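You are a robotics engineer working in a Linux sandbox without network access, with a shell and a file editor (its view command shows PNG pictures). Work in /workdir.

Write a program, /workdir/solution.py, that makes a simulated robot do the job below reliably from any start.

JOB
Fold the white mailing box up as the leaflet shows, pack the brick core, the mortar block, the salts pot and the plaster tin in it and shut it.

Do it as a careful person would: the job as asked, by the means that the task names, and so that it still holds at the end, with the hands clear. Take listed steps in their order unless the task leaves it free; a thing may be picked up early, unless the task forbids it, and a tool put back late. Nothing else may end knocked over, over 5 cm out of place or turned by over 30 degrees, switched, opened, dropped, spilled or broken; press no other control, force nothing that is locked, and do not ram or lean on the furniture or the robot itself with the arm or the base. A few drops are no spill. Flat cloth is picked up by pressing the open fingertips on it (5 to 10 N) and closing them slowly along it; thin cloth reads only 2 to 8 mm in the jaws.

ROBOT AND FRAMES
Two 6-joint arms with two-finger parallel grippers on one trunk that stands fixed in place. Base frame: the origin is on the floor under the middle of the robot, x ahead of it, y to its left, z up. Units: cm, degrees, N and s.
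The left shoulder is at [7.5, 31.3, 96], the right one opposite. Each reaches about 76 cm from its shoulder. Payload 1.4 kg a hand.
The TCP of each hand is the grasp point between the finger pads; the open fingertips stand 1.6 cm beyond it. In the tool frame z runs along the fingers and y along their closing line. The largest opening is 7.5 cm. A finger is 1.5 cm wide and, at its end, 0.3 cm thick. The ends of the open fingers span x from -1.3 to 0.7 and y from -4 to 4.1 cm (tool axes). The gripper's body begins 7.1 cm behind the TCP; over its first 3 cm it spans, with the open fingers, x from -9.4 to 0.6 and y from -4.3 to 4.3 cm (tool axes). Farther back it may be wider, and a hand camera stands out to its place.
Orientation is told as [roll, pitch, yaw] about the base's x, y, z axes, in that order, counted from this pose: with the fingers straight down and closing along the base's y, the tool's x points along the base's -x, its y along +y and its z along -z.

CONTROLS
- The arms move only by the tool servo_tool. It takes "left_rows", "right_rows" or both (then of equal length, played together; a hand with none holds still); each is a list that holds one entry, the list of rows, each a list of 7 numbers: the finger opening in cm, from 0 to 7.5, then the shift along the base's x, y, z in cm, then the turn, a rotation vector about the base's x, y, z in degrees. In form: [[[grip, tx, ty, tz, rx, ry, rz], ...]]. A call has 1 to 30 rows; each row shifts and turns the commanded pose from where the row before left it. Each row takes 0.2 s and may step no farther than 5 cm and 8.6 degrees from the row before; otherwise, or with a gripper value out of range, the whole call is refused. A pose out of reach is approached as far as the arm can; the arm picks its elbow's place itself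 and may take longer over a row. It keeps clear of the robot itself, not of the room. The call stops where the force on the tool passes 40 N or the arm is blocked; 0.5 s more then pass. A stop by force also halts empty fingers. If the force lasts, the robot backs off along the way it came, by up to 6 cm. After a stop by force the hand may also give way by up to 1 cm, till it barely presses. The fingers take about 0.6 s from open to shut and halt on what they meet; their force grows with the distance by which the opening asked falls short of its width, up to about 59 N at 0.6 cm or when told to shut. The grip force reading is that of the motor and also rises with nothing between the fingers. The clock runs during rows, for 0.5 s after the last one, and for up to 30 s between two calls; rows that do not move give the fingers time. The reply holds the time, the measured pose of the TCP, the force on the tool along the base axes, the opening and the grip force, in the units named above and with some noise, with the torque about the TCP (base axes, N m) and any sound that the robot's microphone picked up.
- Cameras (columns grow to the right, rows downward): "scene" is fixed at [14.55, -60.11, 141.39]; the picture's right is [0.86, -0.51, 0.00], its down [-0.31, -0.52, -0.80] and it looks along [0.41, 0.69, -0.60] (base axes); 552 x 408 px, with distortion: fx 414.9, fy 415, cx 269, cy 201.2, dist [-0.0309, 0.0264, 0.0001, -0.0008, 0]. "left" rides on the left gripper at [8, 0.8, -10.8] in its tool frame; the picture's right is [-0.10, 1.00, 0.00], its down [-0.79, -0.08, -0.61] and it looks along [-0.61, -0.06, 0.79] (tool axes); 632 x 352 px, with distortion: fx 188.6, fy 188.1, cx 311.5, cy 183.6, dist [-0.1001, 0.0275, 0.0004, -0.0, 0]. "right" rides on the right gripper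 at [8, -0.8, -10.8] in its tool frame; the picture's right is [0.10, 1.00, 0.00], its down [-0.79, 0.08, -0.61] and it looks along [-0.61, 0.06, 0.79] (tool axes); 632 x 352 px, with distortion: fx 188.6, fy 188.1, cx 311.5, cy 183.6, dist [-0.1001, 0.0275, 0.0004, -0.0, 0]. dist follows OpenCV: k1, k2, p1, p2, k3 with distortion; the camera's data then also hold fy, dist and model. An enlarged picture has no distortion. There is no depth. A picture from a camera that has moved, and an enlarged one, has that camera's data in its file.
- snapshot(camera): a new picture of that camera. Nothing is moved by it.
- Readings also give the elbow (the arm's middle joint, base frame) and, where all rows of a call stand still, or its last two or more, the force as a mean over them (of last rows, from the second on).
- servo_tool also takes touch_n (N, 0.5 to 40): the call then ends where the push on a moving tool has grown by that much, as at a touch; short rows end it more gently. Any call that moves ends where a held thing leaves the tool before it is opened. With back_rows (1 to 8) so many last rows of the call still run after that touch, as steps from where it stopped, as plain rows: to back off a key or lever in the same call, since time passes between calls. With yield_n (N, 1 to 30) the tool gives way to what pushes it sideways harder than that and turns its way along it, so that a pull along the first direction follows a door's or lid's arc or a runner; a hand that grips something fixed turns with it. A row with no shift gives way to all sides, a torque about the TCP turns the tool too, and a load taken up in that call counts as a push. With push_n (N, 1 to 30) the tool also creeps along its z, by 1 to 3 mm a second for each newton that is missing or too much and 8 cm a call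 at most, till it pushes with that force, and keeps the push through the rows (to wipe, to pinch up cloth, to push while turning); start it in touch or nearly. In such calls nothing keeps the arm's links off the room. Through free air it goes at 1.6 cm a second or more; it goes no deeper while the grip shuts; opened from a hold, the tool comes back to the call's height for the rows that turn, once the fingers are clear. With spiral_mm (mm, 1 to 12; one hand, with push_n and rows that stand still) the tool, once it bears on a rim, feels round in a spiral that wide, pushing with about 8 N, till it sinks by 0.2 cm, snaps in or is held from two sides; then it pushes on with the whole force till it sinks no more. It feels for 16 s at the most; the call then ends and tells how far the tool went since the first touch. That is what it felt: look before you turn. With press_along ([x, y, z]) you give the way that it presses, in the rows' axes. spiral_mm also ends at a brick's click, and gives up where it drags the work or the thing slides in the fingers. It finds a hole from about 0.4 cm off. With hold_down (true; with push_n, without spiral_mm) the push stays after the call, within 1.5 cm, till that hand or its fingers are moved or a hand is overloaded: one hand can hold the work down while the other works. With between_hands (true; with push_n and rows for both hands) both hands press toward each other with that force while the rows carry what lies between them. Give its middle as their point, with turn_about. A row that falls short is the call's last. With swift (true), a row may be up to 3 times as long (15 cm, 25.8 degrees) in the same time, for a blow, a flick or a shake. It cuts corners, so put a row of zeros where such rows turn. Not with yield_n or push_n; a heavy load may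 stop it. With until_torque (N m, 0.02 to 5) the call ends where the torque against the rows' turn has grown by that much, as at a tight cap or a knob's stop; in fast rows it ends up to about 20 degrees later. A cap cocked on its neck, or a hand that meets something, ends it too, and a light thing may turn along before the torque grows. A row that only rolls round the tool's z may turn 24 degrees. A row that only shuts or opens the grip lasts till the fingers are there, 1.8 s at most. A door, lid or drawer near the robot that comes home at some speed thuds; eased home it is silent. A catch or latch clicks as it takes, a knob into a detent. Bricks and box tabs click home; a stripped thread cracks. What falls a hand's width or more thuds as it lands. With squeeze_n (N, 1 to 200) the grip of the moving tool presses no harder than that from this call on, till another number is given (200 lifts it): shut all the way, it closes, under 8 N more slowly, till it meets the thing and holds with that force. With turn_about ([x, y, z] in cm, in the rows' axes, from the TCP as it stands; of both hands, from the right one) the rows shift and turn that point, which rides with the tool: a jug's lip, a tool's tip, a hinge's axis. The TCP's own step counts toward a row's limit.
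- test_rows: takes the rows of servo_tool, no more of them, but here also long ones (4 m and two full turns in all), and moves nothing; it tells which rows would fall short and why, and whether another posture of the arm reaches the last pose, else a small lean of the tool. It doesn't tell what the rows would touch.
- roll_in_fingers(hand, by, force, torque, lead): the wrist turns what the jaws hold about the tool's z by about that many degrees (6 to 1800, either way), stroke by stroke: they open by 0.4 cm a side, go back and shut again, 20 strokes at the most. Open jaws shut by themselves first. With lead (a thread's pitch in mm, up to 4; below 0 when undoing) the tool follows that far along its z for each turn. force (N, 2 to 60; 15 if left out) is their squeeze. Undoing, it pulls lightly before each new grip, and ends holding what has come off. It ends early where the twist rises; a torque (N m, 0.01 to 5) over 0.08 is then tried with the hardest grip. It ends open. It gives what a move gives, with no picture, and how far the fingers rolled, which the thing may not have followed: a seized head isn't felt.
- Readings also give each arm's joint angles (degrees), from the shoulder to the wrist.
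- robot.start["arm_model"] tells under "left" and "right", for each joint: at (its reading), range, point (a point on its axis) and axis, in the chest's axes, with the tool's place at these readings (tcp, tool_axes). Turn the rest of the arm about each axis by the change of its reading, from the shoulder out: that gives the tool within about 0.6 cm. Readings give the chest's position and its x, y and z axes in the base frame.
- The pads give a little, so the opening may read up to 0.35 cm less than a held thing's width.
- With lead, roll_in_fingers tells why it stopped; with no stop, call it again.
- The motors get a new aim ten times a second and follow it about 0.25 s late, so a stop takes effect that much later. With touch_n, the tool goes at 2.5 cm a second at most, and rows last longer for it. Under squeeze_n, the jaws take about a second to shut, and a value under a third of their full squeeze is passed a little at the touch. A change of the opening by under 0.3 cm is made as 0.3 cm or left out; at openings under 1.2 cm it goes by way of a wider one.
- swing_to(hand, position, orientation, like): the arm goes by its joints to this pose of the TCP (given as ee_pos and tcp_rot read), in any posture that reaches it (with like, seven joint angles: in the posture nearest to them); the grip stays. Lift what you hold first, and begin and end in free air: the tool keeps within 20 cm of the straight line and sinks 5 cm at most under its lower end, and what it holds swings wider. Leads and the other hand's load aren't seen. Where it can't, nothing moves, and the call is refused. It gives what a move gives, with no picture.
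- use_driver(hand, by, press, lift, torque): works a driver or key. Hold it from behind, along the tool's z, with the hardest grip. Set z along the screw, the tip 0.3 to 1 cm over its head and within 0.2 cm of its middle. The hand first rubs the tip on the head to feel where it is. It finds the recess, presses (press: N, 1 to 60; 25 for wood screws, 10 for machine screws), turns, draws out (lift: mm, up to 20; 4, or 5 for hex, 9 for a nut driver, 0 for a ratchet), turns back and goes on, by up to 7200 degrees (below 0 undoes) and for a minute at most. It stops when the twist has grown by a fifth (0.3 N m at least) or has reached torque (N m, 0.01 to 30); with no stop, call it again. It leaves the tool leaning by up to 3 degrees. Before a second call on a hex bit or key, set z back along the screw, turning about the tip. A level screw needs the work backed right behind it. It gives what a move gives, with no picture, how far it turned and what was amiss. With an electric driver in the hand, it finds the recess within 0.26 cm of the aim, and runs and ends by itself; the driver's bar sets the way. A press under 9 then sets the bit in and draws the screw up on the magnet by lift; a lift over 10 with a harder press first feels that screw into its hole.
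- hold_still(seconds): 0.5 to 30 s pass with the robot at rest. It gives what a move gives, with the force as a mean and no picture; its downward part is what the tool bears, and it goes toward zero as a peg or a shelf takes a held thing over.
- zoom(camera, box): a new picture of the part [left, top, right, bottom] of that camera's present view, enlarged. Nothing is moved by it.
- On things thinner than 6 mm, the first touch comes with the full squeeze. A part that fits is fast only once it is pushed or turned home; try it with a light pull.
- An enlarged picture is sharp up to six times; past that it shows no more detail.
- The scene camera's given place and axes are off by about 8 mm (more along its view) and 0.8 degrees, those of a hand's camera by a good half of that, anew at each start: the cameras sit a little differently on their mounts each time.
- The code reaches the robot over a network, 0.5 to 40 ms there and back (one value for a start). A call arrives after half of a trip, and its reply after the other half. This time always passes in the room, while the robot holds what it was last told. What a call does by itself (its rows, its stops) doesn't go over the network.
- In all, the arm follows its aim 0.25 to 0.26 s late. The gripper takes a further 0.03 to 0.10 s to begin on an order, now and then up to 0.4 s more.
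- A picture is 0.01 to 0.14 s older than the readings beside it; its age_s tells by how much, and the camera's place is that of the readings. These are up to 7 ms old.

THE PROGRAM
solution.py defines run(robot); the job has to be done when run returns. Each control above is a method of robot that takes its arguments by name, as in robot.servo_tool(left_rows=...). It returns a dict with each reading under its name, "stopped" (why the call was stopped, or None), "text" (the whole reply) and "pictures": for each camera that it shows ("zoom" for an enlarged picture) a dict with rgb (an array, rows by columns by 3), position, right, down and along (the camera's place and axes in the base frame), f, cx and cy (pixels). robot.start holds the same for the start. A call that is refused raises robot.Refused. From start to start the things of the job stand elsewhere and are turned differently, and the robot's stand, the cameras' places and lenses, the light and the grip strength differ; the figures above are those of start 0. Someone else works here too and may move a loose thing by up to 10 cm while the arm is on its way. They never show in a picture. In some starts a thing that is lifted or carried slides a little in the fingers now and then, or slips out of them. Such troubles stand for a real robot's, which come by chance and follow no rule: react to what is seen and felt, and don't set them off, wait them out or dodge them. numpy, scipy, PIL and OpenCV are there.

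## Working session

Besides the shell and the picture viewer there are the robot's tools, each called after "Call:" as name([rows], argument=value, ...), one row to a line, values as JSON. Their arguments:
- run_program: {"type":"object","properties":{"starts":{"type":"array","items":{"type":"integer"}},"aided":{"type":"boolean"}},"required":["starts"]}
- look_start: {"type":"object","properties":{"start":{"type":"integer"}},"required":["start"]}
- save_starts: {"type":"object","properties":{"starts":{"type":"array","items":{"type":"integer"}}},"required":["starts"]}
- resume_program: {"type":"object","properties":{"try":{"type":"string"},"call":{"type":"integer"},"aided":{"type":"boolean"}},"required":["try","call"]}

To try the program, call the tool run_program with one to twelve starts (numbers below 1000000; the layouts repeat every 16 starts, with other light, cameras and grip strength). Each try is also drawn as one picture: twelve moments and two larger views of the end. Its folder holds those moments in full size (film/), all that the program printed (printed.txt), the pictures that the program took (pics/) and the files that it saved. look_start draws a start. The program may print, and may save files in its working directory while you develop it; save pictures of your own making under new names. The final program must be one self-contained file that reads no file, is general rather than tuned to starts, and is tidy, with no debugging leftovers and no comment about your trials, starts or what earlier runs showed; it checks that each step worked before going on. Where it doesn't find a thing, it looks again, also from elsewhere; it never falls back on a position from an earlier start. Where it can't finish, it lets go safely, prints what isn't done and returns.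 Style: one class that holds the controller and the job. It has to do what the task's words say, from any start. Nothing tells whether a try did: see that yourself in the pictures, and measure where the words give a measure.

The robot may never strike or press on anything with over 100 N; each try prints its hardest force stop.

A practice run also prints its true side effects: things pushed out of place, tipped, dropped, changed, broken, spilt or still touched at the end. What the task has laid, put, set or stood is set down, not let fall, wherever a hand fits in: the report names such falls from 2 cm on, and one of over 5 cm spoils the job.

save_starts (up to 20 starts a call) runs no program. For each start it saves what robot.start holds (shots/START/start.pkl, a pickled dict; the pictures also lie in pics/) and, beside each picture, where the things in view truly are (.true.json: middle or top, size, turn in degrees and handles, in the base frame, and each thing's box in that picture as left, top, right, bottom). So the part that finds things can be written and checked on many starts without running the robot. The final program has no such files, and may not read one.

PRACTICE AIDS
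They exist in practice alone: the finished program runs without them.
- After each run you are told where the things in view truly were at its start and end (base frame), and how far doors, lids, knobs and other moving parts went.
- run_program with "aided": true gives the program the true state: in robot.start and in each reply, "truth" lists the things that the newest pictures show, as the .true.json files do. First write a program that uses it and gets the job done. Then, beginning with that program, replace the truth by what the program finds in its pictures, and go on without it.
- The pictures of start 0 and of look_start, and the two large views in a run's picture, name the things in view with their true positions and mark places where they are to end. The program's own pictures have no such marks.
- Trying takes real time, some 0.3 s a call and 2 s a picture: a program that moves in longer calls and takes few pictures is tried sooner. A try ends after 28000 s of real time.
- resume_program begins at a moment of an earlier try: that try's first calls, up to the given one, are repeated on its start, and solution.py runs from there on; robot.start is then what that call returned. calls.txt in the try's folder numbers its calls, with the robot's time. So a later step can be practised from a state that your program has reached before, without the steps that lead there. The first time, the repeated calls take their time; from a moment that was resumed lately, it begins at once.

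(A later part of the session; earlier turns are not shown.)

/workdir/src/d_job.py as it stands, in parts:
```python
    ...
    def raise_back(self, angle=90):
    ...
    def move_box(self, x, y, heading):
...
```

```bash
cd /workdir && cat src/c_see.py src/z_dev.py mk.sh plan.py
```

```text
    # ------------------------------------------------------------ seeing

    def photograph(self, camera):
        if camera == "scene":
            picture = self.robot.snapshot(camera=camera)["pictures"][camera]
        else:
            picture = self.robot.snapshot(camera=camera)["pictures"][camera]
        return self.prepare(camera, picture)

    def prepare(self, camera, picture):
        """A picture with its whiteness and the arms' readings at that time."""
        picture = dict(picture, camera=camera, joints={hand: self.read_joints(hand) for hand in HANDS},
                       gaps={hand: self.reading[hand + "_finger_gap"] for hand in HANDS}, shake=0.3)
        picture["white"] = cv2.GaussianBlur(np.log(picture["rgb"].min(2).astype(np.float32) + 20), (0, 0), 0.8)
        if camera in HANDS:
            (eye, view), (at, axis) = stated_pose(picture), self.camera_mount[camera]
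            R = view @ axis.T
            q = arm_joints(camera, eye - R @ at, R)
            picture["joints"][camera] = q - LINK_GIVE * joint_load(camera, q, self.now[camera].force)
            picture["shake"] = 1 + length(self.now[camera].force) / 5
        return picture

    def camera_pose(self, picture, state=None):
        state = self.state if state is None else state
        camera = picture["camera"]
        if camera == "scene":
            eye, view = stated_pose(picture)
            return eye + state[..., SCENE][..., :3], turn(state[..., SCENE][..., 3:]) @ view
        errors = state[..., ARM[camera]]
        p, R = self.true_pose(camera, picture["joints"][camera], errors)
        at, axis = self.camera_mount[camera]
        return p + apply(R, at + errors[..., 16:19]), R @ turn(errors[..., 19:22]) @ axis

    def behind_arms(self, picture, eye, rays):
        """Which rays pass through or close by an arm."""
        hidden = np.zeros(rays.shape[:-1], bool)
        for hand in HANDS:
            balls = self.balls(self.true_links(hand, picture["joints"][hand]), picture["gaps"][hand]) - eye
            own = hand == picture["camera"]
            shown = (LINK == 3) & ~CAMERA_BALLS & (FROM_TIP < 12) if own else LINK >= 0
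            radius = RADIUS[shown] + (0.7 if own else 1.0 + 0.06 * FROM_TIP[shown])
            along = np.maximum(rays @ balls[shown].T, 0)
            hidden |= (dot(balls[shown], balls[shown]) - along ** 2 < radius ** 2).any(-1)
        return hidden

    def silhouette(self, picture, eye, view, frames):
        """Points of the box's outline that the picture shows, their outward directions, panels and cm a pixel."""
        R = frames[0][EDGE_OWNER]
        points = apply(R, EDGE_POINTS) + frames[1][EDGE_OWNER]
        outward, normal = apply(R, EDGE_OUTWARD), R[:, :, 2]
        away = unit(np.cross(np.cross(outward, normal), points - eye))
        away *= np.sign(dot(away, outward))[:, None]
        points = points + times(HALF * np.tanh(5 * dot(away, normal)), normal)
        pixels = project(picture, eye, view, points)
        size = 0.05 / (length(project(picture, eye, view, points + 0.05 * away) - pixels) + 1e-9)
        height, width = picture["white"].shape
        keep = (pixels > 4).all(1) & (pixels < (width - 5, height - 5)).all(1) & (size < 1)
        points, away, owner, size = points[keep], away[keep], EDGE_OWNER[keep], size[keep]
        keep = ~self.behind_arms(picture, eye, unit(points - eye))
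        for offset, on_card in ((2 * size + 0.2, False), (-1.5 * size - 0.15, True)):
            keep &= (cast(frames, eye, unit(points + times(offset, away) - eye))[0] >= 0) == on_card
        return points[keep], away[keep], owner[keep], size[keep]

    def edge_rows(self, picture, state, jolt, spread, shrink):
        """Find the outline near where the state puts it: offsets, their slopes in the state, reach, panels."""
        steps = np.vstack([state, state + 1e-3 * np.eye(len(state))[:BOX.start]])
        eyes, views = self.camera_pose(picture, steps)
        spins = np.vstack([np.radians(rotvec(views[1:] @ views[0].T)) / 1e-3, np.zeros((3, 3)), np.radians(np.eye(3))])
        shifts = np.vstack([(eyes[1:] - eyes[0]) / 1e-3, np.eye(3), np.zeros((3, 3))])
        eye, view = eyes[0] + jolt[:3], turn(jolt[3:]) @ views[0]
        frames = box_frames(state[BOX])
        points, away, owner, size = self.silhouette(picture, eye, view, frames)
        by_camera = -(away @ shifts.T + np.cross(points - eye, away) @ spins.T)
        hinges = apply(frames[0], np.array([[*p.hinge, 0] for p in PANELS.values()])) + frames[1]
        folds = apply(frames[0], np.cross([[*p.outward, 0] for p in PANELS.values()], UP))
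        whole = turn(UP, state[BOX][5])
        by_pose = np.radians(np.cross(points - state[BOX][:3], away) @ whole)
        by_crease = np.radians(dot(np.cross(folds, points[:, None] - hinges), away[:, None])) * MOVES[owner]
        slopes = np.hstack([by_camera[:, :-6], away, by_pose, by_crease, by_camera[:, -6:]])
        doubt = np.sqrt(dot(slopes[:, :-6] @ spread, slopes[:, :-6])) / size
        reach = np.maximum(np.minimum(2.5 * doubt, 36) * shrink, 3)
        marks = np.linspace(-1, 1, 49) * reach[:, None]
        lines = points[:, None] + times(marks * size[:, None], away[:, None])
        half = times(np.maximum(0.7, reach / 20) * size, away)[:, None]
        drop = np.nan_to_num(sample(picture["white"], project(picture, eye, view, lines - half))
                             - sample(picture["white"], project(picture, eye, view, lines + half)))
        drop[self.behind_arms(picture, eye, unit(lines[:, ::4] - eye)).repeat(4, 1)[:, :49]] = 0
        best = (drop * np.exp(-0.5 * np.linspace(-1, 1, 49) ** 2)).argmax(1)
        rows = np.arange(len(best))
        found = (drop[rows, best] > 0.08) & (best > 0) & (best < 48)
        return marks[rows, best] * size, slopes, reach, size, found, owner

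    def fit(self, pictures):
        """Refine the whole state on the card's outline. Gives, by panel, how much was in view and how much matched."""
        count = len(self.state)
        size_all = count + 6 * len(pictures)
        prior = np.zeros((size_all, size_all))
        prior[:count, :count] = np.linalg.inv(self.spread)
        jolts = np.concatenate([p["shake"] * np.array([0.07] * 3 + [0.15] * 3) for p in pictures])
        prior[count:, count:] = np.diag(jolts ** -2.0)
        change = np.zeros(size_all)
        for shrink in (1, 1, 0.7, 0.5, 0.35, 0.25, 0.15, 0.1, 0, 0):
            parts = []
            for i, picture in enumerate(pictures):
                own = slice(count + 6 * i, count + 6 * i + 6)
                offset, slopes, *rest = self.edge_rows(picture, self.state + change[:count], change[own],
                                                       self.spread, shrink)
                wide = np.zeros((len(offset), size_all))
                wide[:, :count], wide[:, own] = slopes[:, :count], slopes[:, count:]
                parts.append((offset, wide, *rest))
            offset, slopes, reach, size, found, owner = (np.concatenate(part) for part in zip(*parts))
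            noise = np.hypot(reach * size / 5, 0.05)
            step = np.zeros(size_all)
            for _ in range(5):
                weight = found / (1 + ((offset - slopes @ step) / noise) ** 2) / (2.5 * noise) ** 2
                known = prior + slopes.T @ (slopes * weight[:, None])
                step = np.linalg.solve(known, slopes.T @ (weight * offset) - prior @ change)
            change += step
        matched = found & (np.abs(offset - slopes @ step) < 1.2 * size + 0.1)
        tally = np.array([np.bincount(owner, weights, len(NAMES)) for weights in (None, matched)], float)
        return self.state + change[:count], np.linalg.inv(known)[:count, :count], tally

    def doubt(self, shift=0.0, heading=0.0, **creases):
        """Admit that the box may have slid, turned or folded."""
        for index, amount in [(0, shift), (1, shift), (5, heading)] + [(CREASE[n], a) for n, a in creases.items()]:
            self.spread[BOX.start + index, BOX.start + index] += amount ** 2

    def expect(self, index, value, doubt):
        """Set one value of the box's state anew, given by its index or its crease's name."""
        i = BOX.start + CREASE.get(index, index)
        self.state[i] = value
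        self.spread[i, :] = self.spread[:, i] = 0
        self.spread[i, i] = doubt ** 2



# ================= development harness =================
import os, pickle, time, traceback, sys
from PIL import Image
np.set_printoptions(precision=2, suppress=True, linewidth=220)
import types
_m = types.ModuleType('solmod'); sys.modules['solmod'] = _m; _m.Way = Way; Way.__module__ = 'solmod'
def LOG(*a):
    if 'runs' in os.getcwd():
        with open('log.txt', 'a') as f: print(*a, file=f)
    else: print(*a)
def START(): return int(os.getcwd().split('start')[-1].split('_')[0]) if 'runs' in os.getcwd() else int(os.environ.get('START', 0))
def VAR(): return START() // 16
PART = {'front wall': 'front', 'wall top': 'top', 'inner wall': 'inner', 'back wall': 'back', 'lid': 'lid', 'lid flap': 'flap'}
for _w, _t in (('right', '+'), ('left', '-')):
    PART.update({_w + ' side': 'side' + _t, _w + ' front ear': 'front ear' + _t, _w + ' back ear': 'back ear' + _t, _w + ' lid wing': 'wing' + _t})
SHORT = {n: n.replace('front ear', 'fe').replace('back ear', 'be').replace('side', 's').replace('wing', 'w').replace('tilt', 't') for n in NAMES}
class Proxy:
    def __init__(s, r, calls=0):
        s.r = r; s.start = r.start; s.Refused = r.Refused; s.calls = calls; s.moves = 0; s.truth = {}; s.fresh = set(); s.absorb(r.start)
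    def absorb(s, rep):
        T = rep.get('truth') or []
        if isinstance(T, dict): T = T['things']
        T = {t['name'].replace('white mailing box ', ''): t for t in T}
        s.age = {**s.__dict__.get('age', {}), **{k: s.moves for k in T}}
        s.truth.update(T); s.fresh = set(T)
    def __getattr__(s, n):
        def f(**k):
            s.calls += 1; s.moves += n not in ('snapshot', 'zoom'); rep = getattr(s.r, n)(**k); s.absorb(rep)
            for l in rep.get('text', '').split('\n'):
                if any(w in l.lower() for w in ('sound', 'heard', 'click', 'thud', 'out of reach', 'left the')): LOG('   ##', l[-160:])
            if rep.get('stopped'): LOG('   ## stopped', rep['stopped'])
            return rep
        return f
    def angles(s): return {PART[k]: t['now'] for k, t in s.truth.items() if k in PART and s.age.get(k) == s.moves}
    def text(s, full=False):
        b = s.truth.get('white mailing box')
        if not b: return ''
        now = {SHORT[PART[k]]: round(t['now']) for k, t in sorted(s.truth.items()) if k in PART}; now['at'] = '%.1f,%.1f,%.0f/%s' % (*b['centre'][:2], b['yaw'], b['tilt'])
        old = s.__dict__.setdefault('shown', {k: 0 for k in SHORT.values()})
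        new = {k: v for k, v in now.items() if full and v or (v != old.get(k) if k == 'at' else abs(v - old.get(k, 0)) > 1)}; old.update(new)
        return ' '.join(f'{k}={v}' for k, v in new.items())
class Dev(BoxPacker):
    cheat = True
    def note(s, *a):
        if a[0] == 'plan' and a[2] < 3 and not CONFIG.get('verbose'): a = a[:3]
        def f(x):
            if isinstance(x, dict): return '{' + ' '.join(f'{k}:{f(v)}' for k, v in x.items()) + '}'
            return f'{x:.1f}' if isinstance(x, float) else str(x)
        LOG(' ', *map(f, a))
    def follow(s, paths, **k):
        super().follow(paths, **k)
        for h in paths:
            s.last = h
            if s.quiet: continue
            if s.now[h].step >= 2 and not s.now[h].force.any() and length(s.miss(h)) < 0.7:
                t = s.robot.text()
                if t: LOG(f" c{s.robot.calls} {h[0]} |", t)
                continue
            LOG(f" c{s.robot.calls} {h[0]} z{(lambda p, R: p[2] + TIP * R[2, 2] - TABLE)(*s.true_pose(h)):.1f}", *np.round(turn(UP, -s.box[5]) @ s.miss(h), 1), 'F', *np.round(turn(UP, -s.box[5]) @ s.felt(h), 1), *(['g', s.reading[h + '_finger_gap']] if s.now[h].gap else []), '|', s.robot.text())
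    def send(s, aims, **k):
        try: return super().send(aims, **k)
        finally: s.record()
    def record(s):
        box = s.box.copy()
        for k, t in s.robot.truth.items():
            if k in PART: box[CREASE[PART[k]]] = t['now']
        rec = dict(call=s.robot.calls, box=box, truth=dict(s.robot.truth), hands={})
        for h in HANDS:
            q = s.read_joints(h); F = s.felt(h)
            rec['hands'][h] = (*s.true_pose(h, q - LINK_GIVE * joint_load(h, q, F)), s.reading[h + '_finger_gap'], F, s.now[h].p, s.now[h].R, s.now[h].gap)
        if 'runs' in os.getcwd():
            with open('rec.pkl', 'ab') as f: pickle.dump(rec, f)
    def dwell(s, t):
        super().dwell(t)
        if t or s.quiet: LOG(f' c{s.robot.calls} held', *np.round(s.miss(s.last), 1), s.robot.text())
    quiet = False
    def bend(s, *a, **k):
        s.quiet = not CONFIG.get('verbose')
        try: super().bend(*a, **k)
        finally: s.quiet = False
        LOG(f' c{s.robot.calls} rest', s.robot.text())
    def find_card(s):
        if not s.cheat: return super().find_card()
        s.robot.snapshot(camera='scene'); b = s.robot.truth['white mailing box']
        s.expect(0, b['centre'][0], 1); s.expect(1, b['centre'][1], 1); s.expect(5, b['yaw'], 2); s.leaflet = b['centre'][0] + 20
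        s.look(('scene',))
    def fit(s, pictures):
        r = super().fit(pictures)
        if CONFIG.get('dump') and len(pictures) > 1:
            pickle.dump((pictures, s.state, s.spread, s.camera_mount, r, dict(s.robot.truth), s.robot.angles()), open(f'fit{s.robot.calls:03d}.pkl', 'wb'))
        return r
    def look(s, *a, **k):
        t = super().look(*a, **k); T = s.robot.angles()
        bad = {n: v for n, v in T.items() if abs(v - s.box[CREASE[n]]) > 3}
        if bad: LOG(f" c{s.robot.calls} look {int(t[1].sum())}/{int(t[0].sum())}", *np.round(s.box[[0, 1, 5]], 1), s.robot.text(), '| OFF' if bad else '', ' '.join(f'{SHORT[n]}={s.box[CREASE[n]]:.0f}({v:.0f})' for n, v in bad.items()))
        if s.cheat:
            for n, v in bad.items(): s.expect(n, v, 1)
            for n, t_ in s.robot.truth.items():
                if n in SIZES and (s.robot.age.get(n) == s.robot.moves or n not in s.things): s.things[n] = np.array(t_['centre'])
                if n == 'mortar block': s.__dict__.setdefault('facing', {})[n] = t_['yaw']
        return t
def run(robot):
    first = 0; job = None
    src = CONFIG.get('resume', {}); src = src.get(START()) if isinstance(src, dict) else src
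    if src and robot.start.get('clock', 0) > 0.01:
        calls, D, first = pickle.load(open(f'/workdir/runs/{src}.pkl', 'rb'))
        job = Dev.__new__(Dev); job.__dict__.update(D); job.robot = Proxy(robot, calls); job.robot.truth = {**job.old_truth, **job.robot.truth}
    else: job = Dev(Proxy(robot))
    job.cheat = CONFIG.get('cheat', True)
    steps = job.steps()
    for i in range(first, min(len(steps), CONFIG.get('until', 99))):
        LOG(f'== {i} {getattr(steps[i], "__name__", "")} call {job.robot.calls}'); t = time.time()
        try: steps[i]()
        except Exception: LOG(traceback.format_exc()[-300:]); break
        job.old_truth = job.robot.truth
        pickle.dump((job.robot.calls, {k: v for k, v in job.__dict__.items() if k != 'robot'}, i + 1), open(f'state{i + 1}.pkl', 'wb'))
    LOG(f'== end call {job.robot.calls}', job.robot.text(True))
def hold(s, t):
    while t > 0: s.reading = s.robot.hold_still(seconds=min(t, 30)); t -= 30
def sync(s):
    s.robot.snapshot(camera='scene')
    for n, v in s.robot.angles().items(): s.expect(n, v, 1)
_steps = Dev.steps
def _st(s):
    L = _steps(s)
    for i, n in sorted(CONFIG.get('swap', {}).items()): L += [None] * (i - len(L)); L[i:i + 1] = [lambda n=n: globals()[n](s)]
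    return L
Dev.steps = _st
#!/bin/bash
# usage: mk.sh 'python dict for CONFIG'
cd /workdir; cat src/a_head.py src/b_ctrl.py src/c_see.py src/d_job.py > main.py
cat main.py src/z_dev.py > solution.py; echo "CONFIG = ${1:-{\}}" >> solution.py
python3 -m py_compile solution.py
# offline: load a saved state and evaluate an expression with the planner
import sys,os,pickle,numpy as np,importlib.util,time
sp=importlib.util.spec_from_file_location('sol','/workdir/solution.py'); S=importlib.util.module_from_spec(sp); sys.modules['sol']=S; sp.loader.exec_module(S)
from sol import *
def load(src):
    c,D,f=pickle.load(open(f'/workdir/runs/{src}.pkl','rb')); s=S.Dev.__new__(S.Dev); s.__dict__.update(D); return s
def show(s,roles,count=250):
    t=time.time(); c,st=s.choose(roles,count)
    print('%.1f'%c,{h:{k:round(float(v),1) for k,v in st[h].items()} for h in st},'%.0fs'%(time.time()-t)); return st
def detail(s,h,work,st):
    ways=work[0](st[h])[0]
    for w in ways:
        q,aim=s.joints_for(h,w.p,w.R,w.force); print('  ',np.round(q).astype(int),'%.1f'%s.judge(h,[w],1)[0][0])
```

```bash
cd /workdir && sed -n 1,300p src/d_job.py
```

```text
    def look(self, cameras=("scene",) + HANDS):
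        self.state, self.spread, tally = self.fit([self.photograph(camera) for camera in cameras])
        return tally

    # ------------------------------------------------------------ families of hand paths

    def on_card(self, name, u, v, box=None):
        R, origin = box_frames(self.box if box is None else box)
        return origin[NAMES.index(name)] + apply(R[NAMES.index(name)], vec(u, v, HALF))

    def hinge(self, name, box=None):
        """A crease's middle, its direction, and the panel's outward and inner directions at any angle."""
        box = (self.box if box is None else box).copy()
        box[CREASE[name]] = 0
        R, origin = (part[NAMES.index(name)] for part in box_frames(box))
        out, up = R @ (*PANELS[name].outward, 0), R[:, 2]
        return (origin + R @ (*PANELS[name].hinge, 0), np.cross(up, out),
                lambda a: times(cos(a), out) + times(sin(a), up),
                lambda a: times(cos(a), up) - times(sin(a), out))

    def pressing(self, name, us, vs, force, gap=0.0):
        """Press a panel down on the table."""
        def build(a):
            R = turn(UP, a["heading"]) @ DOWN @ turn(Y, a["lean"]) @ turn(X, a["tip"])
            p = self.on_card(name, a["u"], a["v"]) - TIP * R[..., 2]
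            p = p + times(0.65 * np.abs(R[..., 2, 0]) + 0.3 * np.abs(R[..., 2, 1]), UP)
            back = unit(2 * UP - R[..., 2])
            ways = [Way(p + 7.5 * back, R, gap), Way(p + 0.8 * back, R, gap, step=2, touch=(name,)),
                    Way(p, R, gap, -force * UP, step=0.6, touch=(name,))]
            return ways, (a["lean"] / 70) ** 2 + (a["tip"] / 50) ** 2

        return build, dict(u=us, v=vs, heading=(-180, 180), lean=(-45, 28), tip=(0, 0) if gap else (-30, 30))

    def prying(self, name, spans, places, angle, press, lift, follow=0.6, undercut=6):
        """Lift a panel off the table by the friction of one fingertip against its edge.

        The spans lead from the crease to that edge; the creases between them give a little.
        """
        def build(a):
            middle, along, out, inner = self.hinge(name)

            def way(t, beyond=0.0, rise=0.0, lifting=0.0, pressing=0.0, **more):
                slopes = t + min(0.6 * t, 12) * np.arange(len(spans))
                last = slopes[-1]
                aim = 90 - undercut + follow * last
                facing = axes(np.cross(inner(aim), -out(aim)), inner(aim), -out(aim)) @ turn(Y, a["slant"])
                p = middle + times(a["place"], along) + spans @ out(slopes) + beyond * out(last)
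                p = p + times(0.65 * np.abs(sin(a["slant"])) - HALF + 0.03 + rise, inner(last))
                chord = atan(spans @ sin(slopes), spans @ cos(slopes))
                return Way(p - apply(facing, (0, -2, TIP)), facing @ turn(UP, 180 * (a["flip"] > 0)), 4,
                           lifting * inner(chord) - pressing * out(chord), **more)

            ways = [way(0, 0.6, 5), way(0, 0.6, 0.7, step=2), way(0, 0.6, 0, -5, step=0.3),
                    way(0, 0.6, 0, -5, 0.7 * press), way(0, 0, 0, -3, press, step=0.25)]
            ways += [way(t, 0, 0, min(t / 15, 1) * lift, np.interp(t, (20, 45), (1, 0.8)) * press, step=0.8,
                         box=self.folded(**{name: t}), touch=NAMES) for t in np.linspace(0, angle, 7)[1:]]
            ways += [ways[-1]._replace(p=ways[-1].p + 1.0 * out(angle), force=NONE)]
            ways += [ways[-1]._replace(p=ways[-1].p + 2 * out(angle) + 3 * UP, step=2)]
            return ways, (a["slant"] / 60) ** 2 + ((a["place"] - np.mean(places)) / 12) ** 2

        return build, dict(place=places, slant=(-35, 35), flip=(-1, 1))

    def pushing(self, name, radius, places, angle, moment, deep=2.0, last_depth=2.0):
        """Fold a raised panel on: the shut fingers lift its edge and then slide down behind it."""
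        def build(a):
            middle, along, out, inner = self.hinge(name)
            first = self.box[CREASE[name]]
            twist = turn(Y, a["slant"]) @ turn(UP, a["spin"])
            flat, narrow = np.abs(cos(a["spin"])), np.abs(sin(a["spin"]))
            ways = []
            plain = min(angle, 135)
            for t in [*np.linspace(first, plain, 3 + int((plain - first) / 10)), *np.arange(angle, plain, -4)[::-1]]:
                aim = 90 - a["lean"] + a["follow"] * (t - first) / (angle - first)
                R = axes(np.cross(inner(aim), -out(aim)), inner(aim), -out(aim)) @ twist
                steep = aim + 10 * flat - t
                lowest = 0.65 * np.abs(R[..., 2, 0]) + 0.3 * np.abs(R[..., 2, 1])
                depth = np.interp(steep, (-5, 25), (last_depth, np.clip(radius * sin(min(first, 60)) - 0.5, 0.6, deep)))
                depth = np.minimum(depth, radius * sin(min(t, 60)) - 0.1 - lowest)
                touching = np.maximum(aim, t)
                proud = 0.65 * np.abs(dot(R[..., 0], inner(touching))) + 0.3 * np.abs(dot(R[..., 1], inner(touching)))
                tip = middle + times(a["place"], along) + radius * out(t) - times(depth, out(touching))
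                tip = tip - times(HALF + proud + 0.12 * depth * flat * (steep > 5), inner(touching))
                bite = np.tan(np.radians(np.clip(steep - 25, 0, 60)))
                lever = radius - depth * (steep < 0)
                force = times(moment * np.interp(t, (45, 90, 135, 150), (1, 0.72, 0.72, 2.4)) / lever,
                              inner(t) - times(bite + np.interp(t, (110, 135, 152), (0, 0.55, 0.35)), out(t)))
                riding = {n: -3 * max(t - 136, 0) for n in NAMES if "ear" in n and PANELS[n].parent == name and t > 135}
                ways.append(Way(tip - TIP * R[..., 2], R, 0, force, step=0.7, box=self.folded(**{name: t}, **riding),
                                touch=(name,), loose=times(steep < -20, out(t))))
            clear = ways[0]._replace(p=ways[0].p + 1.0 * out(0), force=NONE, step=2)
            ways = [clear._replace(p=clear.p + 5 * UP, touch=()), clear, ways[0]._replace(force=NONE)] + ways
            sprung = max(0.55 * angle, first)
            back = min(ways[3:], key=lambda way: abs(way.box[CREASE[name]] - sprung))
            ways.append(back._replace(p=back.p - 0.7 * inner(sprung) + 0.7 * UP, force=NONE, step=1))
            ways.append(ways[-1]._replace(p=ways[-1].p + 5 * UP, step=2.5))
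            heel = dot(apply(R, (-0.7, 0, -0.7)), inner(angle))
            return ways, ((a["slant"] / 70) ** 2 + ((a["lean"] - 25) / 45) ** 2 + ((aim - 100) / 70) ** 2
                          + ((a["place"] - np.mean(places)) / 15) ** 2 + (angle > 120) * unease(-8 * (heel + 0.35)))

        return build, dict(place=places, slant=(-45, 45), spin=(-10, 190), lean=(-10, 35), follow=(-20, 50))

    def gripping(self, name, us, vs, headings, boxes, force=NONE, wide=4.0, spare=()):
        """Pinch a panel and take it through these states of the box. The heading is the fingers' on the flat card."""
        k = NAMES.index(name)
        frames = [[part[k] for part in box_frames(box)] for box in boxes]

        def build(a):
            z = vec(cos(a["heading"]), sin(a["heading"]), 0)
            y = times(np.sign(a["flip"] + 1e-9), UP)
            grasp, at = axes(np.cross(y, z), y, z), vec(a["u"], a["v"], 0) - TIP * z

            def way(i, gap, back=0.0, **more):
                R, origin = frames[i]
                return Way(origin + apply(R, at - back * z), R @ grasp, gap, box=boxes[i], touch=(name,) + spare, **more)

            ways = [way(0, wide, 6.5), way(0, wide, step=1.5), way(0, 0, step=1)]
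            ways += [way(i, 0, force=force, step=1.5) for i in range(1, len(boxes))]
            ways += [way(-1, 2.5, step=1), way(-1, 2.5, 6.5, step=2)]
            return ways, ((a["heading"] - np.mean(headings)) / 70) ** 2 + ((a["u"] - np.mean(us)) / 10) ** 2

        return build, dict(u=us, v=vs, heading=headings, flip=(-1, 1))

    def stroking(self, name, us, vs, boxes, forces):
        """Keep the shut fingertips on the outside of a panel through these states; forces are in the panel's axes."""
        frames = [[part[NAMES.index(name)] for part in box_frames(box)] for box in boxes]

        def build(a):
            ways, dislike = [], 0
            for t, (card, origin), box, force in zip(np.linspace(0, 1, len(boxes)), frames, boxes, forces):
                tilt = vec((1 - t) * a["first x"] + t * a["last x"], (1 - t) * a["first y"] + t * a["last y"], 0)
                R = turn(tilt) @ turn(UP, a["heading"] + t * a["spin"]) @ DOWN
                facing = card[:, 2] @ R
                tip = origin + apply(card, vec(a["u"], a["v"], -HALF - np.abs(facing) @ (0.65, 0.3, 0)))
                ways.append(Way(tip - TIP * R[..., 2], R, 0, card @ force, step=1, box=box, touch=(name,)))
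                flat = np.minimum(facing[..., 2] - 0.3, 0.7 * (facing[..., 0] + facing[..., 2]))
                dislike = np.maximum(dislike, unease(8 * flat) + dot(tilt, tilt) / 90 ** 2)
            first, last = (ways[i]._replace(p=ways[i].p - frames[i][0][:, 2], force=NONE) for i in (0, -1))
            ends = [way._replace(p=way.p - 4 * unit(way.R[..., 2] + frames[i][0][:, 2]), step=2)
                    for i, way in ((0, first), (-1, last))]
            return [ends[0], first, ways[0]._replace(force=NONE)] + ways + [last, ends[1]], dislike

        tilts = {when + axis: (-65, 65) for when in ("first ", "last ") for axis in "xy"}
        return build, dict(u=us, v=vs, heading=(-180, 180), spin=(-60, 60), **tilts)

    def carrying(self, name, spot):
        """Take a sample from the table and set it down on this spot of the box's floor."""
        wide = min(SIZES[name][0] + 1.4, OPEN)

        def build(a):
            heading = a["heading"]
            if name in self.facing:
                heading = self.facing[name] + 90 * np.round((heading - self.facing[name]) / 90)
            R = turn(UP, heading) @ DOWN @ turn(Y, a["lean"])
            turned = turn(UP, a["turn"]) @ R
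            take = np.append(self.things[name][:2], TABLE + 2.0) + 0 * R[..., 2]
            put = self.on_card("base", spot[0] + a["u"], spot[1] + a["v"]) + 2.0 * UP
            ways = [Way(take + 4 * UP - 3 * R[..., 2], R, OPEN), Way(take, R, OPEN, step=1.5, touch=(name,)),
                    Way(take, R, 0, touch=(name,)), Way(take + 3 * UP, R, 0, step=1.5, touch=(name,)),
                    Way(put + 8 * UP, turned, 0), Way(put + 1 * UP, turned, wide, step=1.5),
                    Way(put, turned, wide, -3 * UP, step=0.5), Way(put + 8 * UP, turned, wide, step=2)]
            room = [length((put - place)[..., :2]) - 5.2 for other, place in self.things.items() if other != name]
            return ways, ((a["lean"] / 50) ** 2 + (a["turn"] / 300) ** 2 + (a["u"] ** 2 + a["v"] ** 2) / 4
                          + sum(unease(3 * gap) for gap in room))

        return build, dict(heading=(-180, 180), lean=(-50, 35), turn=(-150, 150), u=(-0.6, 0.6), v=(-0.4, 0.8))

    def seating(self):
        """Pinch the double wall and rock inwards, which shears the inner wall down into its slots."""
        def build(a):
            middle, along, out, inner = self.hinge("front")
            tip = middle + times(a["place"], along) + 3.7 * out(90) + 0.3 * inner(90)

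            def way(aim, gap, rise=0.0, **more):
                R = axes(np.cross(inner(aim), -out(aim)), inner(aim), -out(aim)) @ turn(Y, a["slant"])
                return Way(tip + rise * UP - TIP * R[..., 2], R @ turn(UP, 180 * (a["flip"] > 0)), gap,
                           touch=("front", "top", "inner"), **more)

            ways = [way(90, 3.5, 6), way(90, 1.6, step=1), way(90, 0, step=0.5)]
            ways += [way(aim, 0, force=-10 * UP, step=0.5) for aim in (90, 105, 120)]
            return ways + [way(110, 3.5, step=1), way(110, 3.5, 6)], (a["slant"] / 30) ** 2 + (a["place"] / 6) ** 2

        return build, dict(place=(-4, 4), slant=(-25, 25), flip=(-1, 1))

    def poking(self, name, angle):
        """Swing an ear in with the shut fingers, low down, so that its wall is hardly pushed."""
        def build(a):
            middle, along, out, inner = self.hinge(name)
            first = self.box[CREASE[name]]
            along = along * np.sign(along[2])
            finger = BALLS[FROM_TIP < 4.3, 1:4] - (0, 0, TIP)
            ways, dislike = [], (a["about x"] ** 2 + a["about y"] ** 2) / 60 ** 2
            for t in np.linspace(first, angle, 10):
                heading = a["heading"] + a["follow"] * (t - first) * np.cross(out(0), inner(0))[2]
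                R = turn(vec(a["about x"], a["about y"], 0)) @ turn(UP, heading) @ DOWN
                facing = unit(inner(t) * (1, 1, 0))
                proud = dot(apply(R[..., None, :, :], finger), facing) + RADIUS[FROM_TIP < 4.3]
                dislike = dislike + np.maximum(proud.max(-1) - 1.1, 0) / 4
                proud = proud[..., finger[:, 2] > -1.2].max(-1)
                p = middle - 1.3 * along + 4.4 * out(t) - times(proud + HALF, facing)
                ways.append(Way(p - TIP * R[..., 2], R, 0, np.interp(t, (30, 90), (1.7, 1.1)) * facing, step=0.9,
                                box=self.folded(**{name: t}), touch=(name,)))
            clear = ways[0]._replace(p=ways[0].p - (1.4 + 4 * length(along[:2])) * unit(inner(first) * (1, 1, 0)),
                                     force=NONE, step=2, touch=())
            ways = [clear._replace(p=clear.p + 5.5 * UP), clear] + ways
            back = min(ways[2:], key=lambda way: abs(way.box[CREASE[name]] - 0.6 * angle))
            ways.append(back._replace(p=back.p - 1.2 * inner(0.6 * angle), force=NONE, step=1))
            ways.append(ways[-1]._replace(p=ways[-1].p + 5.5 * UP, step=2.5))
            return ways, dislike

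        return build, {"about x": (-35, 35), "about y": (-35, 35), "heading": (-180, 180), "follow": (0, 0.8)}

    def rolling(self):
        """Tip the inner wall over with one finger and squeeze it home against the other."""
        def build(a):
            middle, along, out, inner = self.hinge("front")
            first, bent = self.angle("front"), self.angle("top") + self.angle("inner")
            stages = [(first, bent, 0.5), (first / 2 + 43, bent + 2, 1)]
            stages += [stage for stage in ((92, 8, 2), (94, 25, 3.3), (94, 45, 3.5), (93, 65, 3.5), (91, 80, 4), (86, 88, 4),
                                           (86, 100, 4.5), (87, 112, 5.5), (88, 122, 7), (89, 132, 8), (90, 145, 8), (90, 160, 6),
                                           (90, 180, 4)) if stage[1] > bent + 4]
            ways = []
            for front, t, force in stages:
                top = min(0.8 * t, 85)
                aim = 90 - np.interp(t, (0, 90, 120, 160), (1, 0.7, 0.6, 0)) * a["lean"]
                facing = axes(np.cross(inner(aim), -out(aim)), inner(aim), -out(aim)) @ turn(Y, a["slant"])
                crest = middle + times(a["place"], along) + 5.48 * out(front) + 0.63 * out(front + top)
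                tip = crest + 3.8 * out(front + t) - (HALF + 0.3 * max(cos(t), 0)) * inner(front + t)
                gap = OPEN if t < 115 else 0.9 + 3.8 * sin(t) + np.interp(t, (120, 160), (1.0, 0))
                tip = tip + times(0.65 * np.abs(sin(a["slant"])) * sin(t), UP)
                ways.append(Way(tip - apply(facing, (0, gap / 2, TIP)), facing @ turn(UP, 180 * (a["flip"] > 0)), gap,
                                force * inner(min(front + t + 10 * (t > 85), 195)), step=0.6,
                                box=self.folded(front=front, top=top, inner=t - top), touch=("front", "top", "inner")))
            clear = ways[0]._replace(p=ways[0].p + 2.5 * out(0), force=NONE, step=2)
            ways = [clear._replace(p=clear.p + 4 * UP, touch=()), clear] + ways
            ways.append(ways[-1]._replace(gap=0))
            ways.append(ways[-1]._replace(gap=3.0, force=NONE))
            ways.append(ways[-1]._replace(p=ways[-1].p + 7 * UP, step=2))
            return ways, (a["slant"] / 50) ** 2 + ((a["lean"] - 25) / 40) ** 2 + (a["place"] / 10) ** 2

        return build, dict(place=(-5, 5), slant=(-35, 35), flip=(-1, 1), lean=(10, 35))

    # ------------------------------------------------------------ carrying them out

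    def park(self, hand):
        self.let_go(hand)
        self.travel(hand, Way(MOUNT[hand] * (1, 1.3, 1) + (22, 0, 4), DOWN, self.now[hand].gap))

    def let_go(self, hand):
        if self.holding[hand]:
            self.follow({hand: self.holding[hand]})
            self.holding[hand] = False

    def approach(self, hand, ways):
        """Go to the first of these ways, with the other hand clear of all of them."""
        other = OTHER[hand]
        if not self.holding[other] and self.crowding(self.judge(hand, ways, 1)[1], self.present_balls(other)).max() > 0.5:
            self.park(other)
        self.travel(hand, ways[0])

    def team_up(self, works, hold=None, keep=False):
        """Pick the best hand and work, have the other hand hold the box, and go to the work's start."""
        works = works if isinstance(works, list) else [works]
        for hand in () if keep else HANDS:
            self.let_go(hand)
        options = [self.choose({hand: work, **({OTHER[hand]: hold} if hold else {})}) + (hand, work[0])
                   for work in works for hand in HANDS if not self.holding[hand]]
        cost, settings, hand, build = min(options, key=lambda option: option[0])
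        self.note("plan", hand, cost, settings)
        if cost > 12:
            raise Setback("the hands can't get there")
        if hold:
            holder = OTHER[hand]
            self.approach(holder, hold[0](settings[holder])[0])
            self.look((holder,))
            ways = hold[0](settings[holder])[0]
            self.follow({holder: ways[1:]})
            self.holding[holder] = [ways[1]._replace(step=0.2), ways[0]]
            self.doubt(0.2, 0.5)
        self.approach(hand, build(settings[hand])[0])
        self.look()
        return hand, build(settings[hand])[0]

    def play(self, hand, ways, *stops, dwell=0):
        """Follow the ways, which begin with a hover and a place close by the work."""
        self.follow({hand: ways[1:2]})
        self.settle(hand)
        for a, b in zip((2,) + stops, stops + (-2,)):
            self.follow({hand: ways[a:b]})
        self.dwell(dwell)
        self.follow({hand: ways[-2:]})

    def dwell(self, seconds):
        """A crease that is held for a while springs back less."""
        if seconds:
            self.reading = self.robot.hold_still(seconds=seconds)

    def bend(self, hand, ways, dwell=0):
        self.touch_on(hand, ways)
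        self.push_on({hand: ways[3:-2]})
        self.dwell(dwell)
```

```bash
cd /workdir && sed -n 300,560p src/d_job.py
```

```text
        self.dwell(dwell)
        self.follow({hand: ways[-2:]})

    def touch_on(self, hand, ways):
        self.follow({hand: ways[1:2]})
        self.settle(hand)
        self.follow({hand: ways[2:3]})

    def push_on(self, paths):
        """Play the ways one by one, pushing harder where the fingertips fall behind."""
        extra = {hand: NONE for hand in paths}
        stages = [dict(zip(paths, ways)) for ways in zip(*paths.values())]
        for stage in stages:
            for _ in range(3):
                self.follow({hand: [self.bearable(hand, way._replace(force=way.force + extra[hand]))]
                             for hand, way in stage.items()})
                worst = 0
                for hand, way in stage.items():
                    short, more = (v - way.loose * dot(v, way.loose) for v in (-self.miss(hand), extra[hand]))
                    more = 0.85 * more + np.clip(short, -1.5, 1.5) * (1.0, 1.0, 3.0)
                    extra[hand] = more * min(1, 1 / (length(more / (5, 5, 14)) + 1e-9))
                    worst = max(worst, length(short * (1, 1, 1.5)))
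                if worst < (0.45 if stage is stages[-1] else 0.8):
                    break
            if worst > 3:
                break

    def check(self, **angles):
        for name, angle in angles.items():
            self.expect(name, angle, 8)
        self.doubt(0.5, 2)
        self.look()

    def note(self, *a):
        pass

    # ------------------------------------------------------------ the job

    def calibrate(self):
        """Look at the flat card with each hand from varied postures."""
        for hand in HANDS:
            seen = []

            def build(a):
                R = turn(vec(a["about x"], a["about y"], 0)) @ turn(UP, a["heading"]) @ DOWN
                p = vec(self.box[0] + a["x"], self.box[1] + a["y"] * np.sign(MOUNT[hand][1]), TABLE + a["z"])
                at, axis = self.camera_mount[hand]
                facing = dot(apply(R, axis[:, 2]), unit(self.on_card("base", 0, 4) - p - apply(R, at)))
                wrist = arm_joints(hand, p, R)[..., 3:] / (25, 25, 60)
                alike = sum(np.exp(-dot(wrist - old, wrist - old) / 2) for old in seen)
                return [Way(p, R, 0.0)], alike + 3 * (1 - facing)

            ranges = {"x": (-12, 6), "y": (-5, 16), "z": (8, 16), "about x": (-35, 35), "about y": (-35, 35),
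                      "heading": (-180, 180)}
            ways = []
            for _ in range(6):
                ways += build(self.choose({hand: (build, ranges)}, count=120)[1][hand])[0]
                seen.append(arm_joints(hand, *ways[-1][:2])[3:] / (25, 25, 60))
            for i in np.argsort([wrist[2] for wrist in seen]):
                self.approach(hand, [ways[i]])
                self.look((hand,))
            self.park(hand)

    def survey(self):
        for hand in HANDS:
            self.park(hand)
        self.find_card()
        self.calibrate()
        self.look(("scene",))

    @property
    def far(self):
        return "+" if cos(self.box[5]) > 0 else "-"

    @property
    def near(self):
        return "-" if self.far == "+" else "+"

    def angle(self, name):
        return self.box[CREASE[name]]

    def raise_side(self, tag):
        side, s = "side" + tag, int(tag + "1")
        for _ in range(4):
            if self.angle(side) < 13:
                hand, ways = self.team_up(self.prying(side, [5.47], (-4, 4), 50, 8.7, 4),
                                          self.pressing("base", sorted((-1 * s, -5.5 * s)), (-3.5, 3.5), 26, 6))
                self.play(hand, ways, 4, 5, dwell=8)
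                self.check(**{side: 22})
            elif self.angle(side) < 70:
                hand, ways = self.team_up(self.pushing(side, 5.47, (-5, 5), 151, 18, 2.0, 0.9), keep=True)
                self.bend(hand, ways, dwell=12)
                self.check(**{side: 89, 'front ear' + tag: -22, 'back ear' + tag: -22})

    def fold_ear(self, name):
        for _ in range(3):
            if self.angle(name) < 75:
                hand, ways = self.team_up(self.poking(name, 152), self.pressing("base", (-6, 6), (-6, 6), 15, 6))
                self.bend(hand, ways, dwell=12)
                self.check(**{name: 88})

    def right_side(self, tag):
        side, s = "side" + tag, int(tag + "1")
        hand, ways = self.team_up(self.pushing(side, 5.47, (-5, 5), 95, 18), self.pressing("base", (-6, 6), (-5, 5), 15, 6))
        self.play(hand, ways)
        self.check(**{side: 88})

    def pry_front(self):
        for _ in range(3):
            if self.angle("front") < 7:
                hand, ways = self.team_up(self.prying("front", [5.48, 0.63, 5.32], (-2, 2), 33, 6, 2.5, 0.7), self.pressing("base", (-2, 2), (-2, 3), 22, 6))
                self.play(hand, ways, 4, 5, 9, dwell=8)
                self.check(front=13, top=0, inner=0)

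    def raise_front(self):
        hand, ways = self.team_up(self.pushing("front", 11.43, (-2, 2), 100, 26, 4.5, 4.5), self.pressing("base", (-2, 2), (0, 4), 19, 6))
        self.bend(hand, ways, dwell=10)
        self.check(front=50)

    def roll_front(self):
        hand, ways = self.team_up(self.rolling(), self.pressing("base", (-3, 3), (2, 5), 19, 6))
        self.bend(hand, ways)
        self.check(front=90, top=90, inner=90)

    def seat_front(self):
        self.play(*self.team_up(self.seating()))
        self.check(front=90, top=90, inner=90)

    def tipped(self, angle, back):
        """The box tipped up about its back crease."""
        box = self.folded(back=back)
        box[3] -= angle
        box[:3] += self.hinge("back")[0] - self.hinge("back", box)[0]
        return box

    def raise_back(self, angle=90):
        boxes = [self.tipped(t, t) for t in np.linspace(0, angle, 9)]
        boxes += [self.tipped(t, max(t, 0.55 * angle)) for t in np.linspace(angle, 0, 5)[1:]]
        build, ranges = self.gripping("front", (-4, 4), (-10.2, -10.2), (55, 125), boxes, -2 * UP, spare=("top", "inner"))
        hand, ways = self.team_up((build, ranges))
        self.follow({hand: ways[1:2]})
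        self.settle(hand)
        for i in range(2, 11, 2):
            self.follow({hand: ways[i:min(i + 2, 11)]})
        self.dwell(10)
        self.follow({hand: ways[11:-2]})
        self.follow({hand: ways[-2:]})
        self.check(back=0.45 * angle)

    def twist(self, hand, ways, peak, dwell):
        self.follow({hand: ways[1:2]})
        self.settle(hand)
        for i in range(2, peak + 1):
            self.follow({hand: ways[i:i + 1]})
        self.dwell(dwell)
        self.follow({hand: ways[peak + 1:-2]})
        self.follow({hand: ways[-2:]})

    def winging(self, tag, back, angle=152):
        name, s = "wing" + tag, int(tag + "1")
        first = max(self.angle(name), 25)
        boxes = [self.folded(**{name: first})]
        boxes += [self.folded(back=back, lid=0, **{name: t}) for t in [*np.linspace(first, angle, 6), 120, 92]]
        boxes += [self.folded(back=42, lid=0, **{name: 92})]
        return self.gripping(name, sorted((13.2 * s, 13.7 * s)), (23.6, 23.6), (-115 - 15 * s, -65 - 15 * s), boxes,
                             wide=6.5, spare=("flap", "lid"))

    def fold_wing(self, tag):
        works = [self.winging(tag, back) for back in (45, 65, 85)]
        self.twist(*self.team_up(works, self.pressing("base", (-6, 6), (-4.5, -1), 15, 6)), 8, 12)
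        self.check(**{"wing" + tag: 90, "back": 42})

    def flapping(self, back, angle=105):
        shares = np.linspace(0, 1, 7)
        backs, flaps = (np.interp(shares, (0, 1), (self.angle(n), last)) for n, last in (("back", back), ("flap", angle)))
        boxes = [self.folded(back=b, flap=t) for b, t in [*zip(backs, flaps), (back, 80), (45, 62)]]
        return self.gripping("flap", (-5, 5), (29.8, 29.8), (-125, -55), boxes)

    def fold_flap(self):
        works = [self.flapping(back) for back in (15, 30, 45)]
        self.twist(*self.team_up(works, self.pressing("base", (-6, 6), (-4.5, -1), 15, 6)), 8, 10)
        self.check(flap=60, back=42)

    def move_box(self, x, y, heading):
        goal = self.box.copy()
        goal[[0, 1, 5]] = x, y, heading
        boxes = [self.box + t * (goal - self.box) for t in np.linspace(0, 1, 4)]
        hand, ways = self.team_up(self.gripping("front", (-4, 4), (-10.2, -10.2), (55, 125), boxes, spare=("top", "inner")))
        self.play(hand, ways, 3)
        self.box[:] = goal
        self.doubt(1, 3)
        self.look()

    def pack(self, name):
        taken = [place[:2] for place in self.things.values()]
        free = [spot for spot in SPOTS if min(length(self.on_card("base", *spot)[:2] - taken)) > 3]
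        hand, ways = self.team_up([self.carrying(name, spot) for spot in free])
        self.follow({hand: ways[1:2]})
        self.settle(hand, 0.25)
        self.follow({hand: ways[2:3]}, squeeze_n=15)
        self.carried[hand] = 2.8
        place = self.things.pop(name)
        self.follow({hand: ways[3:4]})
        self.travel(hand, ways[4])
        self.follow({hand: [way._replace(gap=0) for way in ways[5:7]]})
        self.carried[hand] = 0.0
        self.follow({hand: [ways[6]._replace(force=NONE, step=1)]}, squeeze_n=200)
        self.follow({hand: ways[7:]})
        self.things[name] = ways[6].p - 0.5 * UP
        self.look()

    def shut(self):
        back, lid, flap = (self.angle(n) for n in ("back", "lid", "flap"))
        stages = [(back, lid, flap, 1), (back / 2 + 45, lid, 78, 3.5), (90, lid, 82, 4), (90, 15, 85, 4), (90, 30, 90, 4),
                  (90, 43, 98, 4.5), (90, 55, 108, 5), (90, 64, 116, 5.5), (90, 71, 116, 5.5), (90, 77, 112, 5.5)]
        boxes = [self.folded(back=b, lid=t, flap=f) for b, t, f, _ in stages]
        forces = [push * vec(0, -0.3 * (f < 95), 1) for _, _, f, push in stages]
        tucker, tuck = self.team_up(self.stroking("flap", (-5, 5), (30.6, 30.6), boxes, forces))
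        self.touch_on(tucker, tuck)
        self.push_on({tucker: tuck[3:8]})
        self.holding[tucker] = tuck[-2:]
        for name, angle in zip(("back", "lid", "flap"), stages[4]):
            self.expect(name, angle, 4)
        self.doubt(0.5, 2)
        self.look()
        boxes = [self.folded(back=b, lid=t, flap=f) for b, t, f, _ in stages[4:] + [(90, 84, 90, 0), (90, 92, 88, 0)]]
        forces = [vec(0, *force) for force in ((0, 2), (0, 3), (1, 4), (2, 4), (2, 5), (2, 6), (2, 10), (2, 15))]
        presser, press = self.team_up(self.stroking("lid", (-6, 6), (17.5, 17.5), boxes, forces), keep=True)
        self.touch_on(presser, press)
        self.push_on({tucker: tuck[7:-2], presser: press[3:-4]})
        self.let_go(tucker)
        self.push_on({presser: press[-4:-2]})
        self.dwell(12)
        self.follow({presser: press[-2:]})
        self.check(lid=88, back=89, flap=86)

    def steps(self):
        return [self.survey, lambda: self.raise_side(self.near), lambda: self.raise_side(self.far),
                lambda: self.fold_ear("front ear+"), lambda: self.fold_ear("front ear-"),
                lambda: self.fold_ear("back ear+"), lambda: self.fold_ear("back ear-"),
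                lambda: self.right_side("+"), lambda: self.right_side("-"),
                self.pry_front, self.raise_front, self.roll_front, self.seat_front,
                lambda: self.move_box(44, -8, 20), self.raise_back, lambda: self.fold_wing(self.far), lambda: self.fold_wing(self.near), self.fold_flap,
                *[lambda n=n: self.pack(n) for n in SIZES], self.shut]


def run(robot):
    job = BoxPacker(robot)
    for step in job.steps():
        step()
```

```bash
cd /workdir && python3 - <<'E'
import re
s=open('src/d_job.py').read()
s=s.replace("lambda: self.move_box(44, -8, 20), self.raise_back,","self.raise_back, lambda: self.move_box(44, -9, 12),").replace("def raise_back(self, angle=90)","def raise_back(self, angle=75)")
open('src/d_job.py','w').write(s)
E
./mk.sh "{'resume':'046_start12/state14','until':18,'cheat':True}"
```

```text
(no output)
```

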